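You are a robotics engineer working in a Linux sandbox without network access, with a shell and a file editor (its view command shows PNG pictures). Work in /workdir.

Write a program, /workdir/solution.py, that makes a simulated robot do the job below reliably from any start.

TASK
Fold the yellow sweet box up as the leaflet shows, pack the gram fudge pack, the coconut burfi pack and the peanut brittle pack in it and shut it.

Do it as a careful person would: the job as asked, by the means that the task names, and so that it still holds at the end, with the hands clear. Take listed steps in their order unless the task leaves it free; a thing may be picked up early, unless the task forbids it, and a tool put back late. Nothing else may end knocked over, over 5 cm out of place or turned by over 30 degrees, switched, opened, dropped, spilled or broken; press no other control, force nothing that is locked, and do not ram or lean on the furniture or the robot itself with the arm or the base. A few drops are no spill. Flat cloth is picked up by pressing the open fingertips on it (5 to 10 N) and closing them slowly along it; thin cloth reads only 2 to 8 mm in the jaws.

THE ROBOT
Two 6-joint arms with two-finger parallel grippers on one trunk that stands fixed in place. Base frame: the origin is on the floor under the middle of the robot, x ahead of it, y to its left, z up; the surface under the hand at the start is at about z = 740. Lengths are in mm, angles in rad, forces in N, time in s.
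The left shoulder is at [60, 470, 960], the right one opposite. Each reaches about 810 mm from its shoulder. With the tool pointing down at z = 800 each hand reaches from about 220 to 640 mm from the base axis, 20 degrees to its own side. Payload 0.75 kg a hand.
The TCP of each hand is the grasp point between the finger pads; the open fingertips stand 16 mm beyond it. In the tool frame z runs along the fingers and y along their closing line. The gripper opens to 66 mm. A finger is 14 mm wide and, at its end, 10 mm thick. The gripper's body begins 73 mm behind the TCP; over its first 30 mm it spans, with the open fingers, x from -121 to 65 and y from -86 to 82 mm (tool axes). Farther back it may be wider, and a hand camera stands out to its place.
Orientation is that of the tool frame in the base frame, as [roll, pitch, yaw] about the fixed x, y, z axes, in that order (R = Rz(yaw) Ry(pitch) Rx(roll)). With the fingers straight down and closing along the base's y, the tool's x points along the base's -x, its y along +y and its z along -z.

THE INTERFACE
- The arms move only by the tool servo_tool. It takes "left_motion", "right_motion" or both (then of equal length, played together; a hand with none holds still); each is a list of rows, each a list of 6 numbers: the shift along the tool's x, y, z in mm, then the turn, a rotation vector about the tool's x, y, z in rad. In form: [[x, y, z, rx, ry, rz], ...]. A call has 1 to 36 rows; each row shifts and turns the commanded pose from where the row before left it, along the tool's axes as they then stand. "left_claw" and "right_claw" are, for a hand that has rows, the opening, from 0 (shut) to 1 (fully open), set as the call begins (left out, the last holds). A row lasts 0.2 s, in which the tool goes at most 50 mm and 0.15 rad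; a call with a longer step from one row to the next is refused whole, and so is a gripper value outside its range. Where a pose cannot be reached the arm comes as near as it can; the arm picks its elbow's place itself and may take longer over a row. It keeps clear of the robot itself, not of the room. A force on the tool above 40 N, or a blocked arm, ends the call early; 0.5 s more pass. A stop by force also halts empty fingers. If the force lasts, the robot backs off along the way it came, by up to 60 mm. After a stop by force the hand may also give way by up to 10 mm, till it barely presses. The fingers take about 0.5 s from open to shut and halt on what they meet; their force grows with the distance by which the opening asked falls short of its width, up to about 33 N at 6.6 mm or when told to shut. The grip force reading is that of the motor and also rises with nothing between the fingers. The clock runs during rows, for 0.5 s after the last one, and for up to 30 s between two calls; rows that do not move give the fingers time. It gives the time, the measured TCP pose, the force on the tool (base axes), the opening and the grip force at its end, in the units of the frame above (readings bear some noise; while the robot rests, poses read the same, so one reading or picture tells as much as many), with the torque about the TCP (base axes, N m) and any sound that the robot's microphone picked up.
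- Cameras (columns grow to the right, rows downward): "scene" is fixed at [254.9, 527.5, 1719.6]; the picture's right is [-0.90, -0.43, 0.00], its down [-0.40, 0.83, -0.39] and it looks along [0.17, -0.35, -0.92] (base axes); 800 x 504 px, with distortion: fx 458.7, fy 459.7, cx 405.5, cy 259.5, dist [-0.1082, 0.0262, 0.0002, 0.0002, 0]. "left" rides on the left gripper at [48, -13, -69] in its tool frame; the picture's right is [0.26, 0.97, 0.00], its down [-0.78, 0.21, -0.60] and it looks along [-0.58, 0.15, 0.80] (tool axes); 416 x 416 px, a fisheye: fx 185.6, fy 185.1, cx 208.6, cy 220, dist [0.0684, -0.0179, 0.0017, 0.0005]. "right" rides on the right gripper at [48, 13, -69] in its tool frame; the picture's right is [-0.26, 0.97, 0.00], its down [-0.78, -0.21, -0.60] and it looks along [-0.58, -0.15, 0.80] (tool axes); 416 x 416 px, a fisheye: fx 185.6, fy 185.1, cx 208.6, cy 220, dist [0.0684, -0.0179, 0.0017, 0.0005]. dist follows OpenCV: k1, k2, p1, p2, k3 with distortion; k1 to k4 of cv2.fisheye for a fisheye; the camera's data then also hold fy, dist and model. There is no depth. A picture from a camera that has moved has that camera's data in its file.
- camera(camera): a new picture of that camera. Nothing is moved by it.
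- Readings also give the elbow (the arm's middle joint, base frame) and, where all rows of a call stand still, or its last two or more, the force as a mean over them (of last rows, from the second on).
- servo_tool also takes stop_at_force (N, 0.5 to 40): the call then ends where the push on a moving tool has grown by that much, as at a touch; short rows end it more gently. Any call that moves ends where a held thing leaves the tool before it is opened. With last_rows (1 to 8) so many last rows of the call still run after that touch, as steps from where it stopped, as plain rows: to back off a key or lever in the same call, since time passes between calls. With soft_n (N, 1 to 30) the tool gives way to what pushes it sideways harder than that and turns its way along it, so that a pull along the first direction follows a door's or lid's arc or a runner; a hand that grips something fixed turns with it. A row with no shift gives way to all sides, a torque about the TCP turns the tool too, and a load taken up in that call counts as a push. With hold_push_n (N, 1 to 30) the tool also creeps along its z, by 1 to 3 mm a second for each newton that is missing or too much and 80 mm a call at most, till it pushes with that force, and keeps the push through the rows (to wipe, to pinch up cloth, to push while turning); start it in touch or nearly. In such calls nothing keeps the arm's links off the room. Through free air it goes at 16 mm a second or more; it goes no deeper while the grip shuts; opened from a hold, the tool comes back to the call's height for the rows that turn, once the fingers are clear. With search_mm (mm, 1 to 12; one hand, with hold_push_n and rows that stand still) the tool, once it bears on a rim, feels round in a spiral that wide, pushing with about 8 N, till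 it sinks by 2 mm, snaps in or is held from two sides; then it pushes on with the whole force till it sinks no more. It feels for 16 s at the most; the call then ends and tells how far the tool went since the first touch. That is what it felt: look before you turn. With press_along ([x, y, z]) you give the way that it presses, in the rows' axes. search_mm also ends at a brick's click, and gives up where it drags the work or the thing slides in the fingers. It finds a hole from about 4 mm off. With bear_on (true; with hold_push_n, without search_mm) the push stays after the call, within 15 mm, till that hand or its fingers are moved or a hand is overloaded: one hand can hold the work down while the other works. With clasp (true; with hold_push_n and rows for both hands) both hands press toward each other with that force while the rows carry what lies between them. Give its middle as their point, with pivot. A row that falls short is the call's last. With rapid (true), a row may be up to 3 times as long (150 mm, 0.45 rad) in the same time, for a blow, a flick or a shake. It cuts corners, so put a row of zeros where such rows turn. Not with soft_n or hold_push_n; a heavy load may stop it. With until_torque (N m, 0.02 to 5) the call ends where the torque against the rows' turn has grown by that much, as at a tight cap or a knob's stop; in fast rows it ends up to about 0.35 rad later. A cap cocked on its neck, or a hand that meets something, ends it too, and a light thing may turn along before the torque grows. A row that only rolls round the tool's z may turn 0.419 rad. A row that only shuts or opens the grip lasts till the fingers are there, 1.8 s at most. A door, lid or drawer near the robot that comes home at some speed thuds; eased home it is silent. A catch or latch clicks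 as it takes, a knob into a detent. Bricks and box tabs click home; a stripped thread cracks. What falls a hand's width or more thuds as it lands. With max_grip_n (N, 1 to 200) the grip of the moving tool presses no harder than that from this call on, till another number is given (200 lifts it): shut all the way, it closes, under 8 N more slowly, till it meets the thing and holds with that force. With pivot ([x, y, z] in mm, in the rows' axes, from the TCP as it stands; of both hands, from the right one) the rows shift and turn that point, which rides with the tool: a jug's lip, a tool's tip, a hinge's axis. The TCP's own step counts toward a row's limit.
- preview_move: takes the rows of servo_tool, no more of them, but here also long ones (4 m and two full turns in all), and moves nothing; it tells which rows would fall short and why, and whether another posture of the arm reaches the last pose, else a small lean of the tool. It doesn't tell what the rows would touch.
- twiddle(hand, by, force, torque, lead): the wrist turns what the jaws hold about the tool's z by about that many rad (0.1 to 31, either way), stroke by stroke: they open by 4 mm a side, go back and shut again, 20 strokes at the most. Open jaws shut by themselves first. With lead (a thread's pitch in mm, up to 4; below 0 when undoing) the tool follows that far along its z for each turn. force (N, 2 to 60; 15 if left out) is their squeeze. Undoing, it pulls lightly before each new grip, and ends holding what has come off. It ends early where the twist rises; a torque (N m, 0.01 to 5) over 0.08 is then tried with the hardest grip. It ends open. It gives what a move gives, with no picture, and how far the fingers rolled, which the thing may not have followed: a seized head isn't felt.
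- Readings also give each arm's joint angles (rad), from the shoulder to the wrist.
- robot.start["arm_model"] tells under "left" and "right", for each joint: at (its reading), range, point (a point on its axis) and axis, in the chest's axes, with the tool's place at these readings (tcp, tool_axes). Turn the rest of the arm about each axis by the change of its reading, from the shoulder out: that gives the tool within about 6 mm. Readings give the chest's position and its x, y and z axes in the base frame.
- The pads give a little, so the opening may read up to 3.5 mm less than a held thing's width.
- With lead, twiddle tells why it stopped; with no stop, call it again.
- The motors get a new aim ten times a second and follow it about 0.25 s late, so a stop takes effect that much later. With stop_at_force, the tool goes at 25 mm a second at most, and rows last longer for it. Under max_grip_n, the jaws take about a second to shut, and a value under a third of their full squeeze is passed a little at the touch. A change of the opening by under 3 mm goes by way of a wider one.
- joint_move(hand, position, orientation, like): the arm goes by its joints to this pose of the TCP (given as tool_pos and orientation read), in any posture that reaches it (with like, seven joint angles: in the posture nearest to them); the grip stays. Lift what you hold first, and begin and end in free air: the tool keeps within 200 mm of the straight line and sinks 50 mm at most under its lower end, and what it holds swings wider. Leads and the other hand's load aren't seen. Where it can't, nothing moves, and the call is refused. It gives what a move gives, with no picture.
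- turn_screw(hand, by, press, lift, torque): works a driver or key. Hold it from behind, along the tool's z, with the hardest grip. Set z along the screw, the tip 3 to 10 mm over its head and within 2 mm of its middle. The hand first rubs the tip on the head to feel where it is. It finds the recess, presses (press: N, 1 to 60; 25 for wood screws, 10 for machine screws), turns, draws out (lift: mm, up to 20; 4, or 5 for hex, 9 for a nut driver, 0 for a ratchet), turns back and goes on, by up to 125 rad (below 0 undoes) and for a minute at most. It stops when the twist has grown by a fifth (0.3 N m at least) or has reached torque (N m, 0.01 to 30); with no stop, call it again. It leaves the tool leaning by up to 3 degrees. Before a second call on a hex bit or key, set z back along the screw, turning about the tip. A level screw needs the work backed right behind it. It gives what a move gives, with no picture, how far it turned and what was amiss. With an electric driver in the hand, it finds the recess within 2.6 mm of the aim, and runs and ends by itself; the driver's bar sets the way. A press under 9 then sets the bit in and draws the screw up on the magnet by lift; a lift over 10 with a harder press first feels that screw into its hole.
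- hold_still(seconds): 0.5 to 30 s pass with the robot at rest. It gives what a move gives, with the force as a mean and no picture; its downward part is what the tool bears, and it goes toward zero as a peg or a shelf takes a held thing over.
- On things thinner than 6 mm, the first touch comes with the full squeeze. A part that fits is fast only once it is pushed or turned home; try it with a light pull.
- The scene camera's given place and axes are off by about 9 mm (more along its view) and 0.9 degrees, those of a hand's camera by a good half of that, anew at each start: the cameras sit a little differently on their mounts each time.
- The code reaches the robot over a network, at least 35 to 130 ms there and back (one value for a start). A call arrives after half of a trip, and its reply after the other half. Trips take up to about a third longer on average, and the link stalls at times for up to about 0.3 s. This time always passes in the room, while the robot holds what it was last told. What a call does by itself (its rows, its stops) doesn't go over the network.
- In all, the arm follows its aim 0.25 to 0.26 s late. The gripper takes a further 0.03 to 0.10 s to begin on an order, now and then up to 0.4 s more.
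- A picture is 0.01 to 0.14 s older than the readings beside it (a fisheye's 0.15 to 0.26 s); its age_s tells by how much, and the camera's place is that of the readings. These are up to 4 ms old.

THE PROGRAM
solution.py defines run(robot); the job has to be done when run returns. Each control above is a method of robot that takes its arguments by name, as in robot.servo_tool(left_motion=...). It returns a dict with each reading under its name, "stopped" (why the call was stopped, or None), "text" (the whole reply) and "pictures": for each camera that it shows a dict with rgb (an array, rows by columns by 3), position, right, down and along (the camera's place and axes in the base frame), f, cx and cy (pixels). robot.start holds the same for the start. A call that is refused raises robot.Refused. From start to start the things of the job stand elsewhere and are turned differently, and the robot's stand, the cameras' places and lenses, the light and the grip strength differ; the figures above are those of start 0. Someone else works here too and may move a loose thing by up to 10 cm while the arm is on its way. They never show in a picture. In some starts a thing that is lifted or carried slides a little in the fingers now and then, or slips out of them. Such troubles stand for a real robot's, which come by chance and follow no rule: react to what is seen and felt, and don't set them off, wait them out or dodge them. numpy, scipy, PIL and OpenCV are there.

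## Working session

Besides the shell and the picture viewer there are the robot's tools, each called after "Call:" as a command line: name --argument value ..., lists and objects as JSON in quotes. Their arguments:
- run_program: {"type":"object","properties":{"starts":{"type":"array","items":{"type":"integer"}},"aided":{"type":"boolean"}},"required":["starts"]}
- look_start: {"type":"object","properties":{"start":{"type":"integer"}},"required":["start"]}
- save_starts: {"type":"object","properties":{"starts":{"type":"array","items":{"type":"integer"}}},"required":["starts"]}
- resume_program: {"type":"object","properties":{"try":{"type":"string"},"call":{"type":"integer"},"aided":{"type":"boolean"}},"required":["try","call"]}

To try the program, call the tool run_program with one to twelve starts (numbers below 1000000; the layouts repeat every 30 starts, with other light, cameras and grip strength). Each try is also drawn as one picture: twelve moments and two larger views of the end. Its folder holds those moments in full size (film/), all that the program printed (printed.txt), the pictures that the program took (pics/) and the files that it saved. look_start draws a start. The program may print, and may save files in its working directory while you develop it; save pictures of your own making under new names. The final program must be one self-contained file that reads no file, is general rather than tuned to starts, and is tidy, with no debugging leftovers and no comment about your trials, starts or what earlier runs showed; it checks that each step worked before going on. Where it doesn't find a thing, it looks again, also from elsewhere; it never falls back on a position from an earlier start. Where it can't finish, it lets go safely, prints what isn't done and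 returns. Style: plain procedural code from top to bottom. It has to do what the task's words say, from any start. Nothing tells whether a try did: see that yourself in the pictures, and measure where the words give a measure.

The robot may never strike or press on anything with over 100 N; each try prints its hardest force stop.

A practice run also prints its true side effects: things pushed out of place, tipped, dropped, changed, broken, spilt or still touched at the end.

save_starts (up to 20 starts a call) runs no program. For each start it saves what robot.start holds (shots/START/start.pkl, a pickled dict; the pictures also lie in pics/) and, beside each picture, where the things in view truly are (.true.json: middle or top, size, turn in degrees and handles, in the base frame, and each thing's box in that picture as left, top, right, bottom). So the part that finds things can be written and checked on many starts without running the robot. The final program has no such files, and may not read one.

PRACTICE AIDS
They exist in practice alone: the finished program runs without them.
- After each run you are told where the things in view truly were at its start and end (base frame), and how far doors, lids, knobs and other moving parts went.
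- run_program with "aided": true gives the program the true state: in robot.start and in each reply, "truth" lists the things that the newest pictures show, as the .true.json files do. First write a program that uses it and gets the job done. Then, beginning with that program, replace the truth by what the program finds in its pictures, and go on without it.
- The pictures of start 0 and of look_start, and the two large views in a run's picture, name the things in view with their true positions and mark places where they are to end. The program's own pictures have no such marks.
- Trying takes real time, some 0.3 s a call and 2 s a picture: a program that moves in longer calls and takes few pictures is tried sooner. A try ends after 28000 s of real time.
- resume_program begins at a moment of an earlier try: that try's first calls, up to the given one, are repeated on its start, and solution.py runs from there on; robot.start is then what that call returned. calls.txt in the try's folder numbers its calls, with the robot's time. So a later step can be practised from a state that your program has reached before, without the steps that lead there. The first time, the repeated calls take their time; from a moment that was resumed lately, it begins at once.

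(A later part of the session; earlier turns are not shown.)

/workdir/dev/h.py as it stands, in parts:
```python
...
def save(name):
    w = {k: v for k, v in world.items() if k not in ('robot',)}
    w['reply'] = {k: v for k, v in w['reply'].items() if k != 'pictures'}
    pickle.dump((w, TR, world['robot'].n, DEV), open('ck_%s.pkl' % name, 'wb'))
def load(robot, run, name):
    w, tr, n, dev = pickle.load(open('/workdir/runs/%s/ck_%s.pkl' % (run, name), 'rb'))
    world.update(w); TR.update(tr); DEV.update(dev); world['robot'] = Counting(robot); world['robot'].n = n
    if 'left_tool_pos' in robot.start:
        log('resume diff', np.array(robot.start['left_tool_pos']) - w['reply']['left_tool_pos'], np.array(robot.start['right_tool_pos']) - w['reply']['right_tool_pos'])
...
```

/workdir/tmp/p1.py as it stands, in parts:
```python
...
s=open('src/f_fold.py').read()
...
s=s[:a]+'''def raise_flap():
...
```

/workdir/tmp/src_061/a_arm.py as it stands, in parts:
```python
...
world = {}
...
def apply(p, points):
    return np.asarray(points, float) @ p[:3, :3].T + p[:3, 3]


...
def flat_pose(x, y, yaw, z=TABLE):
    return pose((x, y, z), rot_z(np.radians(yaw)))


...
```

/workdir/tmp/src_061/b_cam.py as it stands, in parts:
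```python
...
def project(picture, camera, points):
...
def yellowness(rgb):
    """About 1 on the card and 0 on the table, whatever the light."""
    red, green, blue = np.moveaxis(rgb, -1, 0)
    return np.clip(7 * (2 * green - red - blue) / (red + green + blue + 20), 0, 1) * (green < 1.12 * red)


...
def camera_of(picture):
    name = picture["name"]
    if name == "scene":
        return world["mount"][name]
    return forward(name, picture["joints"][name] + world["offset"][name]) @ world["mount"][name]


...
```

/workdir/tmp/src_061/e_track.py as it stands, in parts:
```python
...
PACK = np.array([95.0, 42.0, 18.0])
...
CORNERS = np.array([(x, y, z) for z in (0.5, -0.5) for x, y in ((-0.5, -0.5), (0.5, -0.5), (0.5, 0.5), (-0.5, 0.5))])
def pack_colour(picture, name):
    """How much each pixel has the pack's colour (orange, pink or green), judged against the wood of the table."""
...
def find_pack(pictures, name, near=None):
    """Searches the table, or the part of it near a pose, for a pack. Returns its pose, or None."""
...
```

```bash
cd /workdir; grep -h "pack[0-9]" runs/061_start*/log.txt | grep -v find_packs | awk '{k=$3" "$4; e=sqrt($9*$9+$10*$10); n[k]++; s[k]=s[k]" "int(e+0.5)} END{for(k in n) print k":"s[k]}'; cat > dev/pk.py <<'E'
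import sys; exec(open('/workdir/dev/off.py').read())
from PIL import Image
tiles=[]
for a in sys.argv[1:]:
    r,k=a.split(':'); o=pickle.load(open('/workdir/runs/%s/pk_%s.pkl'%(r,k),'rb')); world.update(o['cal'])
    p=o['pics'][0]; rgb=cv2.GaussianBlur(p['rgb'].astype(np.float32),(0,0),0.7); p.update(smooth=rgb,bright=rgb.max(-1),yellow=yellowness(rgb))
    im=np.ascontiguousarray(p['rgb']); c=pack_colour(p,o['name']); f=find_pack([p],o['name'],o['near'])
    t=o['truth']; T=o['bias']@flat_pose(*t['centre'][:2],t['yaw'],t['centre'][2]); print(a,(f-T)[:2,3])
    for P,col in ((f,(255,0,0)),(T,(0,255,0))):
        for q in project(p,camera_of(p),apply(P,CORNERS*PACK)): cv2.circle(im,tuple(int(v) for v in q),1,col,-1)
    tiles.append(np.vstack([im[60:330],np.dstack([np.uint8(255*c[60:330])]*3)]))
Image.fromarray(np.hstack(tiles)).save('/workdir/tmp/v.png')
E
python3 dev/pk.py 061_start25:04 061_start25:05 061_start25:08
```

```text
take peanut: 1 1 1 2 4 3 1 5 5 3 2
pack_box gram: 1 1 0 1 1 2 2
pack_box peanut: 1 3 1 1 2 1
pack_box coconut: 3 0 2 1 2 1 1
take coconut: 2 1 1 1 1 4 2 1 2 2 3 3 1
take gram: 2 1 1 2 1 1 3 7 17 2 4 3 1
061_start25:04 [ 0.74 -6.74]
061_start25:05 [17.06  2.09]
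061_start25:08 [-1.92  0.37]
```

View /workdir/tmp/v.png

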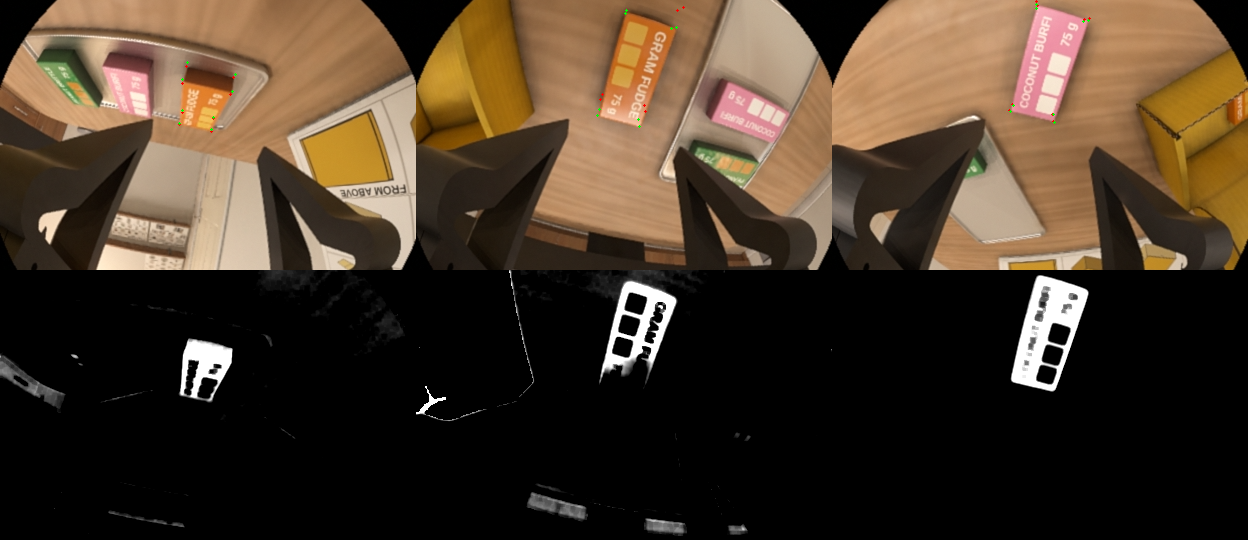

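```bash
cd /workdir && ls && wc -l src/*.py dev/h.py && cat src/h_job.py
```

```text
b
dev
lastlog
pics
runs
shots
sl
solution.py
src
start0
tmp
tr
  353 src/a_arm.py
  257 src/b_cam.py
  125 src/c_survey.py
   60 src/d_box.py
  300 src/e_track.py
  364 src/f_fold.py
  179 src/g_pack.py
  266 src/h_job.py
  111 dev/h.py
 2015 total


# ---------------------------------------------------------------- where to work

FLAP_SPOT = (225, 0)
RIGHT_SPOTS = ((220, 40), (215, -30), (140, 45), (125, 105), (125, -95))
HOME = flat_pose(400, 340, -65)


def footprint(box, **folds):
    """Points on the outline of the parts of the box that are low enough to touch the tray."""
    points = placed(panel_poses(box, [folds.get(name, world["fold"][name]) for name in CREASES]), *RIM)
    return points[points[:, 2] < TABLE + 25]


def tray_gap(points):
    """How far these points stay from the tray, which reaches a little beyond the packs as they first lay."""
    return min((np.abs(apply(inverse(pack), points)[:, :2]) - (70, 45)).max(1).min() for pack in world["tray"])


def room_round(box, **folds):
    """How far the box stays from tray, basket and leaflet, under whose edge the flat card may slip a little."""
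    points = footprint(box, **folds)
    return min(tray_gap(points), leaflet_gap(points) + 10, world["basket"] - points[:, 1].max())


def plan_places():
    """The places for raising the back wall, the front wall and the first side, clear of the tray and in reach."""
    def trouble(box, **folds):
        stretch = distance_from("right", apply(box, (*FLAP_SPOT, 0)))
        crowding = apply(box, (-330, 0, 0))[1] - world["basket"]
        return 3 * max(0, 8 - room_round(box, **folds)) + 2 * max(0, stretch - 700) + 0.5 * max(0, crowding)

    def far_cost(box):
        return trouble(box, back=90) + 0.4 * abs(yaw_of(box) + 87) + 0.05 * abs(box[1, 3] - 310)

    def near_cost(box):
        detour = np.linalg.norm(box[:2, 3] - (max(328, world["place"][0]), far[1, 3]))
        return trouble(box) + sum(trouble(b, back=90) for b in between(box, far, 3)) + 0.05 * detour

    ys = range(245, 400, 5)
    far = min((flat_pose(min(353 - yaw, 458), y, yaw) for y in ys for yaw in range(-87, -112, -4)), key=far_cost)
    near = min((flat_pose(x, y, -87) for x in (312, 320, 328, 338) for y in ys), key=near_cost)
    return near, far, flat_pose(min(460, 670 + 2 * yaw_of(far)), far[1, 3], yaw_of(far))


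def turned_place():
    """A place for the box turned round, with its finished side in reach of the right hand."""
    def cost(box):
        return (3 * max(0, 14 - tray_gap(footprint(box))) + 500 * max(0, 0.06 - room_in_joints("right", [corner_hold(box)]))
                + 0.1 * np.linalg.norm(box[:2, 3] - (360, 210)))

    return min((flat_pose(x, y, 65) for x in range(330, 371, 5) for y in range(200, 281, 5)), key=cost)


def free_spots():
    """Spots on the table, clear of tray and box, that both hands reach; the best come first."""
    def cost(spot):
        to_box = np.linalg.norm(footprint(world["box"])[:, :2] - spot, axis=1).min()
        return (3 * max(0, 65 - tray_gap([(*spot, TABLE)])) + max(0, 115 - to_box)
                + 0.3 * max(distance_from("left", spot) + 120, distance_from("right", spot)))

    xs = range(int(max(320, world["place"][0] - 100)), 500, 20)
    return sorted(((x, y) for x in xs for y in range(-20, 200, 20)), key=cost)[:10]


def is_at(goal, tolerance=(12, 12, 5)):
    return np.all(np.abs([*(world["box"] - goal)[:2, 3], wrap(yaw_of(world["box"]) - yaw_of(goal))]) < tolerance)


def slide_toward(goal):
    """Slides the box toward a place with both hands, as far as the right one reaches.

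    Where that is not far, the left hand alone first shifts the box."""
    def plan(box, margin=0):
        """How many tenths of the way both hands can go, and with which spot under the right one."""
        way = [box] + between(box, goal, 10)
        clear = [room_round(b) > least_room for b in way]

        def tenths(spot):
            points = [apply(b, (*spot, CARD)) for b in way]
            good = [free and p[0] > 303 + spare and room_in_joints("right", [pressing_pose("right", p)]) > spare / 600
                    for free, p, spare in zip(clear, points, np.linspace(margin, 0, 11))]
            return (good + [False]).index(False) - 1

        spot = max(RIGHT_SPOTS if flat else RIGHT_SPOTS[:2], key=tenths)
        return tenths(spot), spot, way

    let_go_of_box()
    here, flat = world["box"], angle("back") < 30
    least_room = min(0, room_round(goal), room_round(here)) - 6
    count, spot, way = plan(here)
    left_spot = (0, 190) if flat else (-200, 10)
    if count < 7:
        shifts = [pose((x - here[0, 3], y - here[1, 3], 0)) @ here
                  for x in goal[0, 3] + np.arange(-20, 81, 20) for y in range(200, 420, 20)]
        shifted = max(shifts, key=lambda b: plan(b, 12)[0] - np.linalg.norm((b - here)[:2, 3]) / 100)
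        if count < 2 or plan(shifted, 12)[0] > count + 2:
            pin("left", left_spot, 8)
            slide(["left"], shifted)
            return observe()
    pin("right", spot, 8)
    pin("left", left_spot, 8)
    slide(HANDS, way[count])
    return observe()


def let_go_of_box():
    if world["push"]["right"].any():
        let_up("right", 30)


def hold_box():
    """Makes sure that the right hand holds the box down: by the flat right side, or later by the finished corner."""
    for _ in range(3):
        if facing() > 0:
            goal, tolerance = pressing_pose("right", apply(world["box"], (*FLAP_SPOT, CARD))), 22
        else:
            goal, tolerance = corner_hold(world["box"]), 13
        if world["push"]["right"].any() and np.linalg.norm((true_pose("right") - goal)[:3, 3]) < tolerance:
            return
        let_go_of_box()
        if facing() > 0:
            pin("right", FLAP_SPOT, 17, OPENING)
        else:
            hold_corner()
        observe()


# ---------------------------------------------------------------- the job

def repeat(action, until, tries=3, held=True):
    """Does something until it has worked. Returns whether it has."""
    for _ in range(tries):
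        if held and not until():
            hold_box()
        if until():
            return True
        action()
    return until()


def require(worked, complaint):
    if not worked:
        raise Trouble(complaint)


def move_box(goal, tolerance):
    repeat(lambda: slide_toward(goal), lambda: is_at(goal, tolerance), 7, held=False)
    require(is_at(goal, 2 * np.array(tolerance)), "the box could not be slid to where the hands reach it")


def turn_box(goal, turn):
    let_go_of_box()
    park("right")
    start = yaw_of(world["box"])
    require(repeat(lambda: carry_box(goal, turn - wrap(yaw_of(world["box"]) - start - turn / 2) - turn / 2),
                   lambda: is_at(goal, (14, 14, 8)), 4, held=False), "the box could not be turned round")


def raise_walls():
    near, far, farther = plan_places()
    move_box(near, (12, 12, 5))
    for _ in range(4):
        if angle("back") < 15:
            repeat(lift_wing, lambda: angle("wing") > 30, 4)
            require(angle("wing") > 20, "the lid could not be lifted off the table")
        if repeat(overfold_back_wall, lambda: angle("back") > 85, 1):
            break
    require(angle("back") > 76, "the back wall does not stay up")
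    for _ in range(4):
        move_box(far, (10 if angle("front") < 30 else 25, 14, 7))
        repeat(lift_front_wall, lambda: angle("front") > 7, 1)
        if angle("front") > 7 and repeat(overfold_front_wall, lambda: angle("front") > 84, 1):
            break
    require(angle("front") > 76, "the front wall does not stay up")
    move_box(farther, (14, 14, 6))


def fold_side():
    """Folds the near side: its ears in, its outer wall up, its inner wall over and down into the slots, and its wing."""
    def stands():
        return angle("outer") > 83 and flap_angles()[2] > 252

    for ear in ("back ear", "front ear", "back ear"):
        require(repeat(lambda: fold_in(ear), lambda: angle(ear) > 68), f"the {named(ear)} does not stay folded")
    approach = wing_grasp(angle("back"), angle("lid"), angle("wing")) @ pose((0, 0, -75))
    if facing() > 0 and room_in_joints("left", [approach]) > 0.04:
        repeat(nudge_back_wall, lambda: angle("back") > 80, 1)
    clicks = world["clicks"]
    for _ in range(4):
        require(repeat(lift_flap, lambda: flap_point(*flap_angles(), 70.4)[2] > 21, 5), "a side could not be lifted")
        require(repeat(raise_flap, lambda: angle("outer") > 33 and flap_angles()[2] > 60), "a side could not be raised")
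        if facing() > 0:
            repeat(nudge_front_wall, lambda: angle("front") > 86, 1)
        repeat(crease_wall_top, stands, 1)
        if repeat(roll_side, stands, 1):
            for force in (22, 26):
                repeat(lambda: seat_side(force), lambda: force > 22 and (world["clicks"] > clicks or not stands()), 1)
        if stands():
            break
    require(stands(), "a side wall does not stay folded")
    world["locked"] |= {named(part) for part in ("outer", "top", "inner", "front ear", "back ear")}
    repeat(lambda: fold_in("wing", 155), lambda: angle("wing") > 85, 2)


def fold_box():
    survey()
    world["packs"] = find_packs(PACKS)
    world["tray"] = list(world["packs"].values())
    observe()
    raise_walls()
    fold_side()
    turn_box(turned_place(), -180)
    fold_side()
    turn_box(HOME, 180)


def pack_box():
    for name, slot in zip(PACKS, (-1, 1, 0)):
        for _ in range(8):
            if world["packs"][name] is None:
                world["packs"][name] = find_pack(observe(), name, world["box"])
            if world["packs"][name] is None:
                world["packs"].update(find_packs([name]))
            if lies_in_box(world["packs"][name]):
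                break
            if not put_in(name, slot):
                bring_nearer(name, free_spots())
        require(lies_in_box(world["packs"][name]), f"the {name} pack could not be put in the box")


def shut_box():
    for _ in range(4):
        if angle("lid") < 25:
            for wing in ("left wing", "right wing"):
                repeat(lambda: fold_in(wing, 145), lambda: angle(wing) > 85, 2, held=False)
            require(repeat(bend_tuck, lambda: angle("tuck") > 30, held=False), "the tuck flap does not stay bent")
        shut_lid()
        if angle("lid") + angle("back") > 174:
            return
    raise Trouble("the lid does not stay shut")


def clear_hands():
    """Lets go of everything and parks both hands."""
    for hand in HANDS:
        press(hand, (0, 0, 0))
        set_grip(hand, OPENING, max_grip_n=200)
        for clear in (raised(aimed_pose(hand), 90), aimed_pose(hand) @ pose((0, 0, -60))):
            if room_in_joints(hand, between(aimed_pose(hand), clear, 4)) > 0:
                move(hand, clear)
                break
        park(hand)


def run(robot):
    start_arms(robot)
    steps = [("folding the box", fold_box), ("packing it", pack_box), ("shutting it", shut_box)]
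    try:
        while steps:
            steps[0][1]()
            steps.pop(0)
    except (Trouble, robot.Refused) as trouble:
        print(f"Not done: {', '.join(text for text, _ in steps)}, because {trouble}.")
    clear_hands()
```

```bash
cd /workdir && cat src/g_pack.py
```

```text
# ---------------------------------------------------------------- packing

HOLD = 56.0
PLATFORM_EDGE, PLATFORM_TOP = 202.0, 845.0
HAND_BODY = np.array([(x, s * y, z) for s in (-1, 1) for x, y, z in (
    (20, 86, -73), (-20, 86, -73), (65, 30, -70), (65, 30, -105), (-121, 25, -75), (-121, 25, -130), (30, 35, -200))])


def pack_grasp(tilt=0, shift=22, skew=0, side=0):
    """The tool pose on a pack, in the pack's frame; the hand leans along the pack, and a little across it if it must."""
    axes = rotation(leaning(skew, 90) * np.radians(side)) @ tool_axes(leaning(skew, tilt), leaning(skew + 90, 90))
    return tool_at((shift, 0, -4 + HOLD / 2 * abs(sind(side))), axes, (7, 0, TIP))


def both_ways(pack):
    return pack, pack @ pose(axes=rot_z(np.pi))


def within_reach(hand, grasp, room=0.04):
    """Whether a hand can come to a grasp and leave it, its body clear of platform, box and leaflet."""
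    way = [grasp, raised(grasp, 60), *between(grasp, grasp @ pose((0, 0, -90)), 3)]
    body = np.vstack([apply(p, HAND_BODY) for p in way])
    on_platform = (body[:, 0] < PLATFORM_EDGE) & (body[:, 2] < PLATFORM_TOP)
    in_box = np.all(np.abs(apply(inverse(world["box"]), body)) < (112, 78, 88), axis=1)
    return not np.any(on_platform | in_box) and leaflet_gap(body) > 10 and room_in_joints(hand, way) > room


def upright_ways(pack):
    """The ways round in which the left hand can take a pack upright."""
    return [way for way in both_ways(pack) if within_reach("left", way @ pack_grasp())]


def rest_place(hand):
    """Where a hand waits on its way between the tray and the box."""
    return downward(hand, apply(world["box"], (150, -130, 220)) if hand == "left" else PARK[hand])


def holding(hand):
    return PACK[2] - 6 < gap(hand) < PACK[1] + 6


def take(hand, name, pack, grasp):
    """Goes to a pack, looks where it is by now, takes it and lifts it. Returns whether it is in the jaws."""
    swing(hand, rest_place(hand))
    swing(hand, pack @ grasp @ pose((0, 0, -90)), grip=HOLD + 4)
    world["packs"][name] = seen = find_pack([look(hand)], name, pack)
    if seen is None or np.linalg.norm((seen - pack)[:2, 3]) > 25:
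        return False
    goal = max(both_ways(seen), key=lambda p: p[:, 0] @ pack[:, 0]) @ grasp
    if not within_reach(hand, goal, 0):
        return False
    move(hand, goal @ pose((0, 0, -35)))
    settle(hand)
    if move(hand, goal, step=8):
        set_grip(hand, 0)
    move(hand, raised(goal, 60), step=15, carrying=True)
    world["packs"][name] = None
    return holding(hand)


def plan_handover(name, spots):
    """The hand and the least slanted grasp that can take a pack to a spot where the left hand can take it upright."""
    options = sorted(((tilt / 48 + abs(side) / 4 + abs(skew) / 10 - shift / 24, tilt, shift, skew, side)
                      for tilt in range(0, 49, 6) for shift in (0, -12, -24)
                      for skew in (0, -15, 15) for side in (0, -6, 6, -12, 12)))
    for (_, tilt, shift, skew, side), hand, pack in product(options, HANDS, both_ways(world["packs"][name])):
        grasp, level = pack_grasp(tilt, shift, skew, side), pack_grasp(tilt, shift)
        for spot, turn in product(spots, (0, 25, 45)) if within_reach(hand, pack @ grasp, 0.02) else ():
            there = flat_pose(*spot, heading_from(hand, spot) + turn, TABLE + PACK[2] / 2)
            if within_reach(hand, there @ level, 0.02) and upright_ways(there):
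                return hand, pack, grasp, there, there @ level
    raise Trouble(f"the {name} pack lies out of reach")


def bring_nearer(name, spots):
    hand, pack, grasp, there, release = plan_handover(name, spots)
    if take(hand, name, pack, grasp) and swing(hand, raised(release, 60), carrying=True):
        move(hand, raised(release, 15))
        settle(hand)
        move(hand, release, step=5)
        set_grip(hand, HOLD + 4)
        move(hand, release @ pose((0, 0, -90)))
        world["packs"][name] = there
    swing(hand, rest_place(hand), grip=OPENING)


def in_slot(slot, x, height):
    """The tool pose that holds a pack over the box's floor, leaning away from the side wall and the lid."""
    lean = rot_y(np.radians(-15 * slot)) @ rot_z(-np.pi / 2)
    return world["box"] @ pose((x, -3, CARD + PACK[2] / 2 + height), lean) @ pack_grasp(-4)


def put_in(name, slot):
    """Puts a pack in the box on the left (-1), on the right (1) or between the two. Returns False if it is too far."""
    above = in_slot(0, 0, 100)
    aside = pose(apply(world["box"], (40, -90, 150)), above[:3, :3])
    packs = upright_ways(world["packs"][name])
    if not packs:
        return False
    pack = min(packs, key=lambda p: np.abs(joints_for("left", p @ pack_grasp()) - joints_for("left", above)).max())
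    if take("left", name, pack, pack_grasp()):
        swing("left", aside)
        move("left", above)
        if holding("left"):
            move("left", in_slot(slot, 30 * slot, 50), in_slot(slot, 47 * slot, 28), step=12)
            settle("left")
            move("left", in_slot(slot, 51 * slot, 8 if slot else 17), step=5)
            set_grip("left", PACK[1] + 8)
            move("left", in_slot(slot, 42 * slot, 40), above, step=12)
        move("left", aside)
    else:
        swing("left", rest_place("left"), grip=OPENING)
    return True


def lies_in_box(pack):
    return pack is not None and np.all(np.abs((inverse(world["box"]) @ pack)[:2, 3]) < (88, 52))


# ---------------------------------------------------------------- shutting

def bend_tuck(peak=105):
    """Takes the tuck flap by its edge and folds it square; the spring left in it will hold the lid shut."""
    now = angle("tuck")

    def grasp(a):
        return folded(crease("tuck"), a) @ tool_at((48, 0, 0), tool_axes((-1, 0, 0), -UP), (0, 0, 7))

    move("left", raised(aimed_pose("left"), 100))
    swing("left", grasp(now) @ pose((0, 0, -55)), grip=46)
    settle("left")
    move("left", grasp(now), step=8)
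    set_grip("left", 0)
    if gap("left") > 0.9:
        move("left", *map(grasp, np.linspace(now, peak, 22)))
        pause(3)
        move("left", *map(grasp, np.linspace(peak, 58, 9)))
    set_grip("left", 46)
    move("left", aimed_pose("left") @ pose((0, 0, -90)))
    observe(tuck=46, lid=3)


def shut_lid(bent=114):
    """One finger bends the tuck flap in, the other lies on the lid, and together they lead both into the box."""
    frame = crease("lid", 0, back=90)
    frame[:3, 3] = crease("lid")[:3, 3]
    start = angle("lid") + angle("back") - 90

    def on_tuck(lid, tuck):
        return apply(folded(folded(np.eye(4), lid) @ pose((119.8, 0, 0)), tuck), (43, 0, -CARD / 2))

    def fork(point, lean, width):
        axes = rot_y(-np.radians(lean)) @ tool_axes((-1, 0, 0), (0, 0, -1))
        return frame @ tool_at(point, axes, (0, -width / 2, TIP))

    closed = fork((CARD / 2, 0, 62 + OPENING + 8), 0, OPENING)
    if start < 68:
        way = [fork(on_tuck(start, a) + (PAD * max(0, cosd(a)), 0, 0), 0, OPENING)
               for a in np.linspace(angle("tuck"), bent, 12)]
        move("left", raised(aimed_pose("left"), 80))
        swing("left", raised(way[0], 45), grip=OPENING)
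        move("left", raised(way[0], 15))
        settle("left")
        move("left", *way, step=6)
        for lid in np.linspace(start, 72, 9):
            lean = np.interp(lid, (min(start, 50), 58, 72), (0, 20, 30))
            point = on_tuck(lid, bent)
            width = (apply(inverse(folded(np.eye(4), lid)), point)[2] + CARD / 2) / cosd(lid - lean)
            move("left", fork(point, lean, width), grip=width, step=8)
    else:
        swing("left", raised(closed, 70), grip=OPENING)
    move("left", raised(closed, 12), grip=OPENING, step=6)
    move("left", raised(closed, -3), step=4)
    press("left", -4 * UP, (0, OPENING / 2, TIP))
    pause(10)
    let_up("left", 90)
    observe(lid=90, tuck=90)
```

```bash
cd /workdir && cat src/f_fold.py
```

```text
# ---------------------------------------------------------------- basic moves

def set_down(hand, p, grip, force, spot=(0, 0, TIP)):
    """Brings the fingertips down on a flat surface and leans on it."""
    swing(hand, raised(p @ pose((0, 0, -50)), 15), grip=grip)
    move(hand, raised(p, 6))
    settle(hand)
    move(hand, p, step=3)
    press(hand, -force * UP, spot)


def let_up(hand, distance=50):
    press(hand, (0, 0, 0))
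    lifted = raised(aimed_pose(hand), 15)
    move(hand, lifted, lifted @ pose((0, 0, -distance)))


def pressing_pose(hand, point):
    """How a hand presses on a point: the left upright, the right slanting as far as its reach needs."""
    if hand == "left":
        return tool_at(point, tool_axes(-UP, (-1, 0, 0)))
    heading = heading_from(hand, point) + np.interp(point[0], (290, 360), (20, 0))
    tilt = np.interp(distance_from(hand, point), (630, 712), (28, 44))
    return tool_at(point, tool_axes(leaning(heading, tilt), leaning(heading + 90, 90)), (7, 0, TIP))


def pin(hand, spot, force, grip=0.0):
    """Pins a spot of the flat card to the table."""
    tip = (7 * (hand == "right"), 0, TIP)
    set_down(hand, pressing_pose(hand, apply(world["box"], (*spot, CARD))), grip, force, tip)
    world["pinned"][hand] = np.r_[spot, apply(true_pose(hand), tip)[2] - TABLE]


def slide(hands, goal, force=8.0):
    """Slides the card under the pinning fingertips toward the goal."""
    def way(hand, boxes, lag=0):
        return [joints_for(hand, pressing_pose(hand, apply(box, world["pinned"][hand]) + lag)) for box in boxes]

    def touched(hand):
        return apply(true_pose(hand), world["spot"][hand])

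    boxes = between(world["box"], goal, steps_between(world["box"], goal, 8.0, 0.03))
    for hand in hands:
        shift = apply(goal, world["pinned"][hand]) - touched(hand)
        press(hand, force * (0.2 * shift / max(np.linalg.norm(shift), 40) - UP))
    play({hand: way(hand, boxes) for hand in hands})
    lags = {hand: (apply(goal, world["pinned"][hand]) - touched(hand)) * (1, 1, 0) for hand in hands}
    play({hand: way(hand, [goal] * 4, lags[hand]) for hand in hands})
    for hand in hands:
        world["push"][hand] = -force * UP
    play({hand: way(hand, [goal] * 3) for hand in hands})
    world["box"] = goal
    for hand in hands:
        let_up(hand, 120 if hand == "left" else 20)


def finger_on(name, along, bulk):
    """The pose of the shut fingers as a function of where their leading edge is, out from a crease and above it.

    The hand's bulky side points along the box's direction bulk."""
    frame = crease(name, along, **FLAT)
    axes = tool_axes(-UP, np.cross(UP, frame[:3, :3].T @ world["box"][:3, :3] @ bulk))
    leading = -axes[0] * (7, PAD, 0) + (0, 0, TIP)

    def finger(x, z, tilt=0.0):
        return frame @ tool_at((x, 0, z - CARD / 2), rot_y(np.radians(tilt)) @ axes, leading)

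    return finger


def lift_edge(name, along, length, bulk, top, push=4.0):
    """Lifts a flat panel: the shut fingers push against its edge, which clings to them as they rise."""
    frame, finger = crease(name, along, **FLAT), finger_on(name, along, bulk)
    set_down("left", finger(length + 6, 0.3), 0, 2)
    press("left", -2 * UP - push * frame[:3, 0])
    move("left", finger(length - 2, -0.7), step=2)
    world["push"]["left"] = -push * frame[:3, 0]
    move("left", *[finger((length - 2) * cosd(a), (length - 2) * sind(a)) for a in range(2, top + 1, 2)])
    return finger


def crease_up(name, along, length, bulk, top, push=4.0):
    """Lifts a flat panel far enough that it stays clear of the table."""
    finger = lift_edge(name, along, length, bulk, top, push)
    world["push"]["left"] = np.zeros(3)
    pause(3)
    move("left", finger(length + 15, length * sind(top)), step=10)
    move("left", raised(aimed_pose("left"), 90))


def wing_grasp(wall, lid, wing):
    frame = folded(crease("left wing", 174, back=wall, lid=lid), wing)
    return frame @ tool_at((32, 0, 0), tool_axes((-cosd(20), sind(20), 0), UP), (0, 0, 7))


def lift_wing():
    crease_up("left wing", 205, 64.4, (0, 1, 0), 52)
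    observe(wing=36)


def lead_back_wall(stages):
    """Takes the left wing in the jaws and leads back wall, lid and wing through stages: their angles and a wait."""
    start = (angle("back"), angle("lid"), max(angle("wing"), 52 - 1.3 * angle("back")))
    aside = apply(world["box"], (-185, 20, 160))
    swing("left", pose(aside, wing_grasp(*start)[:3, :3]), grip=46)
    move("left", wing_grasp(*start) @ pose((0, 0, -75)), wing_grasp(*start) @ pose((0, 0, -50)))
    settle("left")
    move("left", wing_grasp(*start), step=8)
    set_grip("left", 0)
    for *goal, wait in stages if gap("left") > 0.9 else ():
        count = int(np.abs(np.subtract(goal, start)).max() / 4) + 2
        move("left", *[wing_grasp(*turns) for turns in np.linspace(start, goal, count)[1:]])
        if wait:
            pause(wait)
        start = goal
    set_grip("left", 46)
    clear = aimed_pose("left") @ pose((0, 0, -75))
    move("left", clear, pose(aside, clear[:3, :3]))


def overfold_back_wall():
    """Folds the back wall well over and holds it there, so that it springs back to upright."""
    rising = [stage for stage in ((45, 0, 40, 0), (90, -10, 15, 0)) if stage[0] > angle("back") + 20]
    lead_back_wall(rising + [(140, -28, -28, 0), (155, -38, -38, 3), (161, -41, -41, 3), (167, -44, -42, 8),
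                             (120, -15, -20, 0), (90, 8, 5, 0)])
    observe(back=89, lid=0, wing=-8, left_back_ear=-36, right_back_ear=-36)


def nudge_back_wall():
    lead_back_wall([(98, 0, angle("wing"), 2)])
    observe(back=88)


def behind_front_wall(a):
    """The pose in which the shut fingers hold the front wall at this angle from outside."""
    finger = finger_on("front", 60, (-1, 0, 0))
    if a < 90:
        return finger(72 * cosd(a), max(3, 72 * sind(a) - 16))
    radius = np.interp(a, (90, 150), (56, 48))
    return finger(radius * cosd(a) + CARD / 2, radius * sind(a) + CARD, np.interp(a, (90, 150), (0, 12)))


def lift_front_wall():
    crease_up("front", 86, 72.2, (-1, 0, 0), 50, 3.0)
    observe(front=15)


def overfold_front_wall(peak=162):
    """Pushes the raised front wall well over and holds it there, so that it springs back to upright."""
    now = angle("front")
    start = pose(-15 * world["box"][:3, 1]) @ behind_front_wall(now)
    swing("left", raised(start, 70), grip=0)
    move("left", start)
    move("left", *map(behind_front_wall, np.linspace(now, peak, 20)), step=10)
    press("left", -4 * UP, (0, 0, TIP))
    pause(10)
    world["push"]["left"] = np.zeros(3)
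    move("left", *map(behind_front_wall, np.linspace(peak, 65, 9)), raised(behind_front_wall(65), 80))
    observe(front=90, left_front_ear=-20, right_front_ear=-20)


def fold_in(part, peak=152):
    """Pushes an ear or a wing well over and holds it there.

    The push is low down, where it hardly tips the wall or the lid that bears it. The hand's place along the
    crease, its tilt and its heading go from a first to a last value."""
    name = named(part)
    first, last, reach = {"front ear": ((-77, 44, -5), (-81, 42, 12), 44), "back ear": ((86, 55, 3), (96, 48, 38), 48),
                          "wing": ((196, 60, 0), (196, 62, 28), 48)}.get(part, ((200, 45, 90), (200, 45, 90), 48))

    def behind(a, away, radius=reach):
        along, tilt, heading = (np.interp(a, (45, 140), pair) for pair in zip(first, last))
        heading = 90 - facing() * (90 - max(heading, least))
        axes = tool_axes(leaning(heading, tilt), leaning(heading + 90, 90))
        return tool_at(apply(folded(crease(name, along), a), (radius, 0, -away)), world["box"][:3, :3] @ axes)

    now = min(angle(part), 80)
    for least in range(first[2], first[2] + 30, 4):
        start = behind(now, 26, 72)
        if room_in_joints("left", [start, start @ pose((0, 0, -70))]) > 0.05:
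            break
    if part != name:
        swing("left", pose(apply(world["box"], (-220 * facing(), -40, 150)), start[:3, :3]), grip=0)
        move("left", start @ pose((0, 0, -70)))
    else:
        swing("left", start @ pose((0, 0, -70)), grip=0)
    move("left", start, behind(now, 24), step=12)
    move("left", *[behind(a, np.interp(a, (60, 120), (11, 7))) for a in np.linspace(now, peak, 20)], step=10)
    pause(10)
    way_back = [behind(a, 8, reach - 2) for a in (130, 110, 90, 70)]
    move("left", *way_back, way_back[-1] @ pose((0, 0, -110)))
    observe(**{name: 90})


def flap_point(outer, top, total, along_inner):
    """A point on the outside of the inner wall, in the frame of the side's crease."""
    def ray(a):
        return np.array([cosd(a), 0, sind(a)])
    return 72.5 * ray(outer) + 5.8 * ray(outer + top) + along_inner * ray(total) + CARD / 2 * ray(total - 90)


def flap_angles():
    outer, top, inner = map(angle, ("outer", "top", "inner"))
    return outer, top, outer + top + inner


def lift_flap():
    crease_up(named("top"), -10, 76.2, (-facing(), 0, 0), 56)
    observe(outer=2, inner=30)


def raise_flap():
    """The slanting fingers reach under the lifted inner wall, close to its crease, and lead the outer wall up."""
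    frame, axes = crease(named("outer"), -40), tool_axes(leaning(180, 26), leaning(270, 90))

    def under(outer):
        total = outer + np.interp(outer, (0, 35), (68, 45))
        return frame @ tool_at(flap_point(outer, 0, total, 18), axes, (-7, 0, TIP))

    now = max(0, angle("outer") - 8)
    start = pose(78 * frame[:3, 0]) @ under(now)
    swing("left", raised(start, 90), grip=0)
    move("left", raised(start, 8))
    settle("left")
    move("left", start, *map(under, np.linspace(now, 85, 18)), step=9)
    pause(8)
    way_back = [under(a) for a in (75, 65, 55, 45, 35)]
    move("left", *way_back, way_back[-1] @ pose((0, 0, -80)))
    observe(outer=47, inner=40)


def nudge_front_wall():
    start = pose(-15 * world["box"][:3, 1]) @ behind_front_wall(min(angle("front"), 85))
    swing("left", raised(start, 70), grip=0)
    move("left", start)
    settle("left")
    move("left", behind_front_wall(96), step=4)
    move("left", start, raised(start, 90))
    observe(front=90)


def side_tool(tilt):
    """The frame of the side's crease, and in it the axes of a hand that leans outward by tilt."""
    along, lean = (-32, 19) if facing() > 0 else (-12, 0)
    closing = np.array([cosd(tilt), 0, -sind(tilt)])
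    axes = tool_axes(np.cross((0, 1, 0), closing) * cosd(lean) - (0, sind(lean), 0), closing)
    return crease(named("outer"), along), axes


def crease_wall_top():
    """The shut fingers push the side upright just above its upper creases and press the strip between them flat."""
    tip = (7 * (facing() > 0), -PAD, TIP)

    def finger(point, tilt):
        frame, axes = side_tool(tilt)
        return frame @ tool_at(point, axes, tip)

    inward = -side_tool(0)[0][:3, 0]
    way = [finger(flap_point(*state, 10), tilt)
           for *state, tilt in np.linspace((*flap_angles(), 38), (91, 8, 145, 12), 12)]
    swing("left", pose(-60 * inward + 70 * UP) @ way[0], grip=0)
    move("left", pose(-10 * inward) @ way[0])
    settle("left")
    move("left", *way, step=6)
    for top, total, tilt, across, down in ((25, 170, 6, 3, 4), (45, 180, 0, 3, 8), (70, 180, 0, 3, 11)):
        press("left", across * inward - down * UP, tip)
        move("left", finger(flap_point(91, top, total, 10), tilt), step=3, turn=0.05)
    pause(4)
    press("left", (0, 0, 0))
    move("left", raised(aimed_pose("left"), 70))
    observe(outer=51, top=36, inner=38)


def roll_side():
    """One finger pushes the outer wall upright, the other the inner wall over, and the jaws shut on both."""
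    def fork(point, tilt, width=OPENING):
        frame, axes = side_tool(tilt)
        return frame @ tool_at(point, axes, (0, width / 2, TIP))

    def on_outer(a, off=0.0):
        return np.array([58 * cosd(a) + off * sind(a), 0, 58 * sind(a) - off * cosd(a)])

    inward = -side_tool(0)[0][:3, 0]
    outer, top, total = flap_angles()
    tilt = next((t for t in range(46, 70, 2) if np.dot(
        on_outer(outer, 7) + OPENING * np.array([-cosd(t), 0, sind(t)]) - flap_point(outer, top, total, 0),
        (sind(total), 0, -cosd(total))) > 0), 70)
    start = fork(on_outer(outer, 7), tilt)
    swing("left", raised(start @ pose((0, 0, -70)), 40), grip=OPENING)
    move("left", start @ pose((0, 0, -60)))
    settle("left")
    move("left", start, *[fork(on_outer(a, 1), t) for a, t in np.linspace((outer, tilt), (91, 46), 10)], step=8)
    press("left", inward, (0, 0, TIP))
    for total in range(190, 251, 12):
        touch = flap_point(90, np.interp(total, (190, 250), (55, 90)), total, np.interp(total, (190, 250), (24, 38)))
        tilt = 0.6 * (254 - total)
        width = (CARD / 2 - touch[0]) / cosd(tilt)
        move("left", fork(touch + width * np.array([cosd(tilt), 0, -sind(tilt)]), tilt, width), grip=width, step=6)
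    world["push"]["left"] = np.zeros(3)
    move("left", fork((CARD / 2, 0, 40), 0, 14), grip=14, step=3)
    move("left", fork((CARD / 2, 0, 41), 0, 7), grip=0, wait=6, max_grip_n=28)
    set_grip("left", 0, wait=5, max_grip_n=10)
    clicks = world["clicks"]
    for force, height in ((10, 39), (15, 37), (19, 35), (21, 31), (21, 26)) if gap("left") < 11 else ():
        if press("left", -force * UP) and world["clicks"] == clicks:
            move("left", fork((CARD / 2, 0, height), -1, 7), step=2)
        if world["clicks"] > clicks or not world["push"]["left"].any():
            break
    press("left", (0, 0, 0))
    set_grip("left", 36, max_grip_n=200)
    move("left", aimed_pose("left") @ pose((0, 0, -100)))
    observe(outer=90, top=82, inner=98)


def seat_side(force):
    """Presses on the side wall's top, so that its tabs sit deep in their slots."""
    frame, axes = side_tool(-5)
    set_down("left", frame @ tool_at((-7, 0, 73.5), axes, (7 * (facing() > 0), 0, TIP)), 0, force)
    let_up("left", 70)
    observe(top=90, inner=90)


def carry_box(goal, turn):
    """Takes the box by its front wall to a new place; it turns the way that is nearest to turn (degrees)."""
    here, lift = world["box"], 20
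    turn += wrap(yaw_of(goal) - yaw_of(here) - turn)
    (x0, x1), (y0, y1) = np.array([here[:2, 3], goal[:2, 3]]).T
    boxes = [flat_pose(np.interp(t, (0, 0.3, 0.7, 1), (x0, max(x1, 365), max(x1, 365), x1)),
                       np.interp(t, (0, 0.1, 0.5, 1), (y0, y0 + lift, y0 + lift, y1)),
                       yaw_of(here) + t * turn, TABLE + lift) for t in np.linspace(0, 1, 31)]
    wall = inverse(here) @ folded(crease("front"), angle("front"))
    grasps = [wall @ tool_at((45, 0, 0), tool_axes((-1, 0, 0), (0, 0, s))) for s in (1, -1)]
    grasp = max(grasps, key=lambda g: room_in_joints("left", [box @ g for box in boxes]))
    swing("left", raised(here @ grasp, 110), grip=40)
    move("left", raised(here @ grasp, 45))
    settle("left")
    move("left", here @ grasp, step=10)
    set_grip("left", 0)
    if gap("left") > 0.9:
        if move("left", *[box @ grasp for box in boxes], goal @ grasp, step=12, carrying=True):
            settle("left")
        there = true_pose("left") @ inverse(grasp)
        world["box"] = flat_pose(*there[:2, 3], yaw_of(there))
    set_grip("left", 40)
    move("left", raised(aimed_pose("left"), 110))
    observe()


def corner_hold(box):
    """The pose in which the right hand's open fingers lie across the front corner, one on each wall."""
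    s = np.sign(box[0, 1])
    heading = 90 + 52 * s
    middle = (68 * s, -31 - 72.2 * cosd(angle("front")), 73)
    return box @ tool_at(middle, tool_axes(leaning(heading, 72), leaning(heading + 90, 90)), (7, 0, TIP - 12))


def hold_corner():
    """Leans the right hand on the corner; where that makes it slide and tip the box, it goes back by as much."""
    goal = corner_hold(world["box"])
    set_down("right", goal, OPENING, 14, (7, 0, TIP - 12))
    slip = (true_pose("right") - goal)[:3, 3] * (1, 1, 0)
    move("right", pose(-slip) @ goal, step=2)
```

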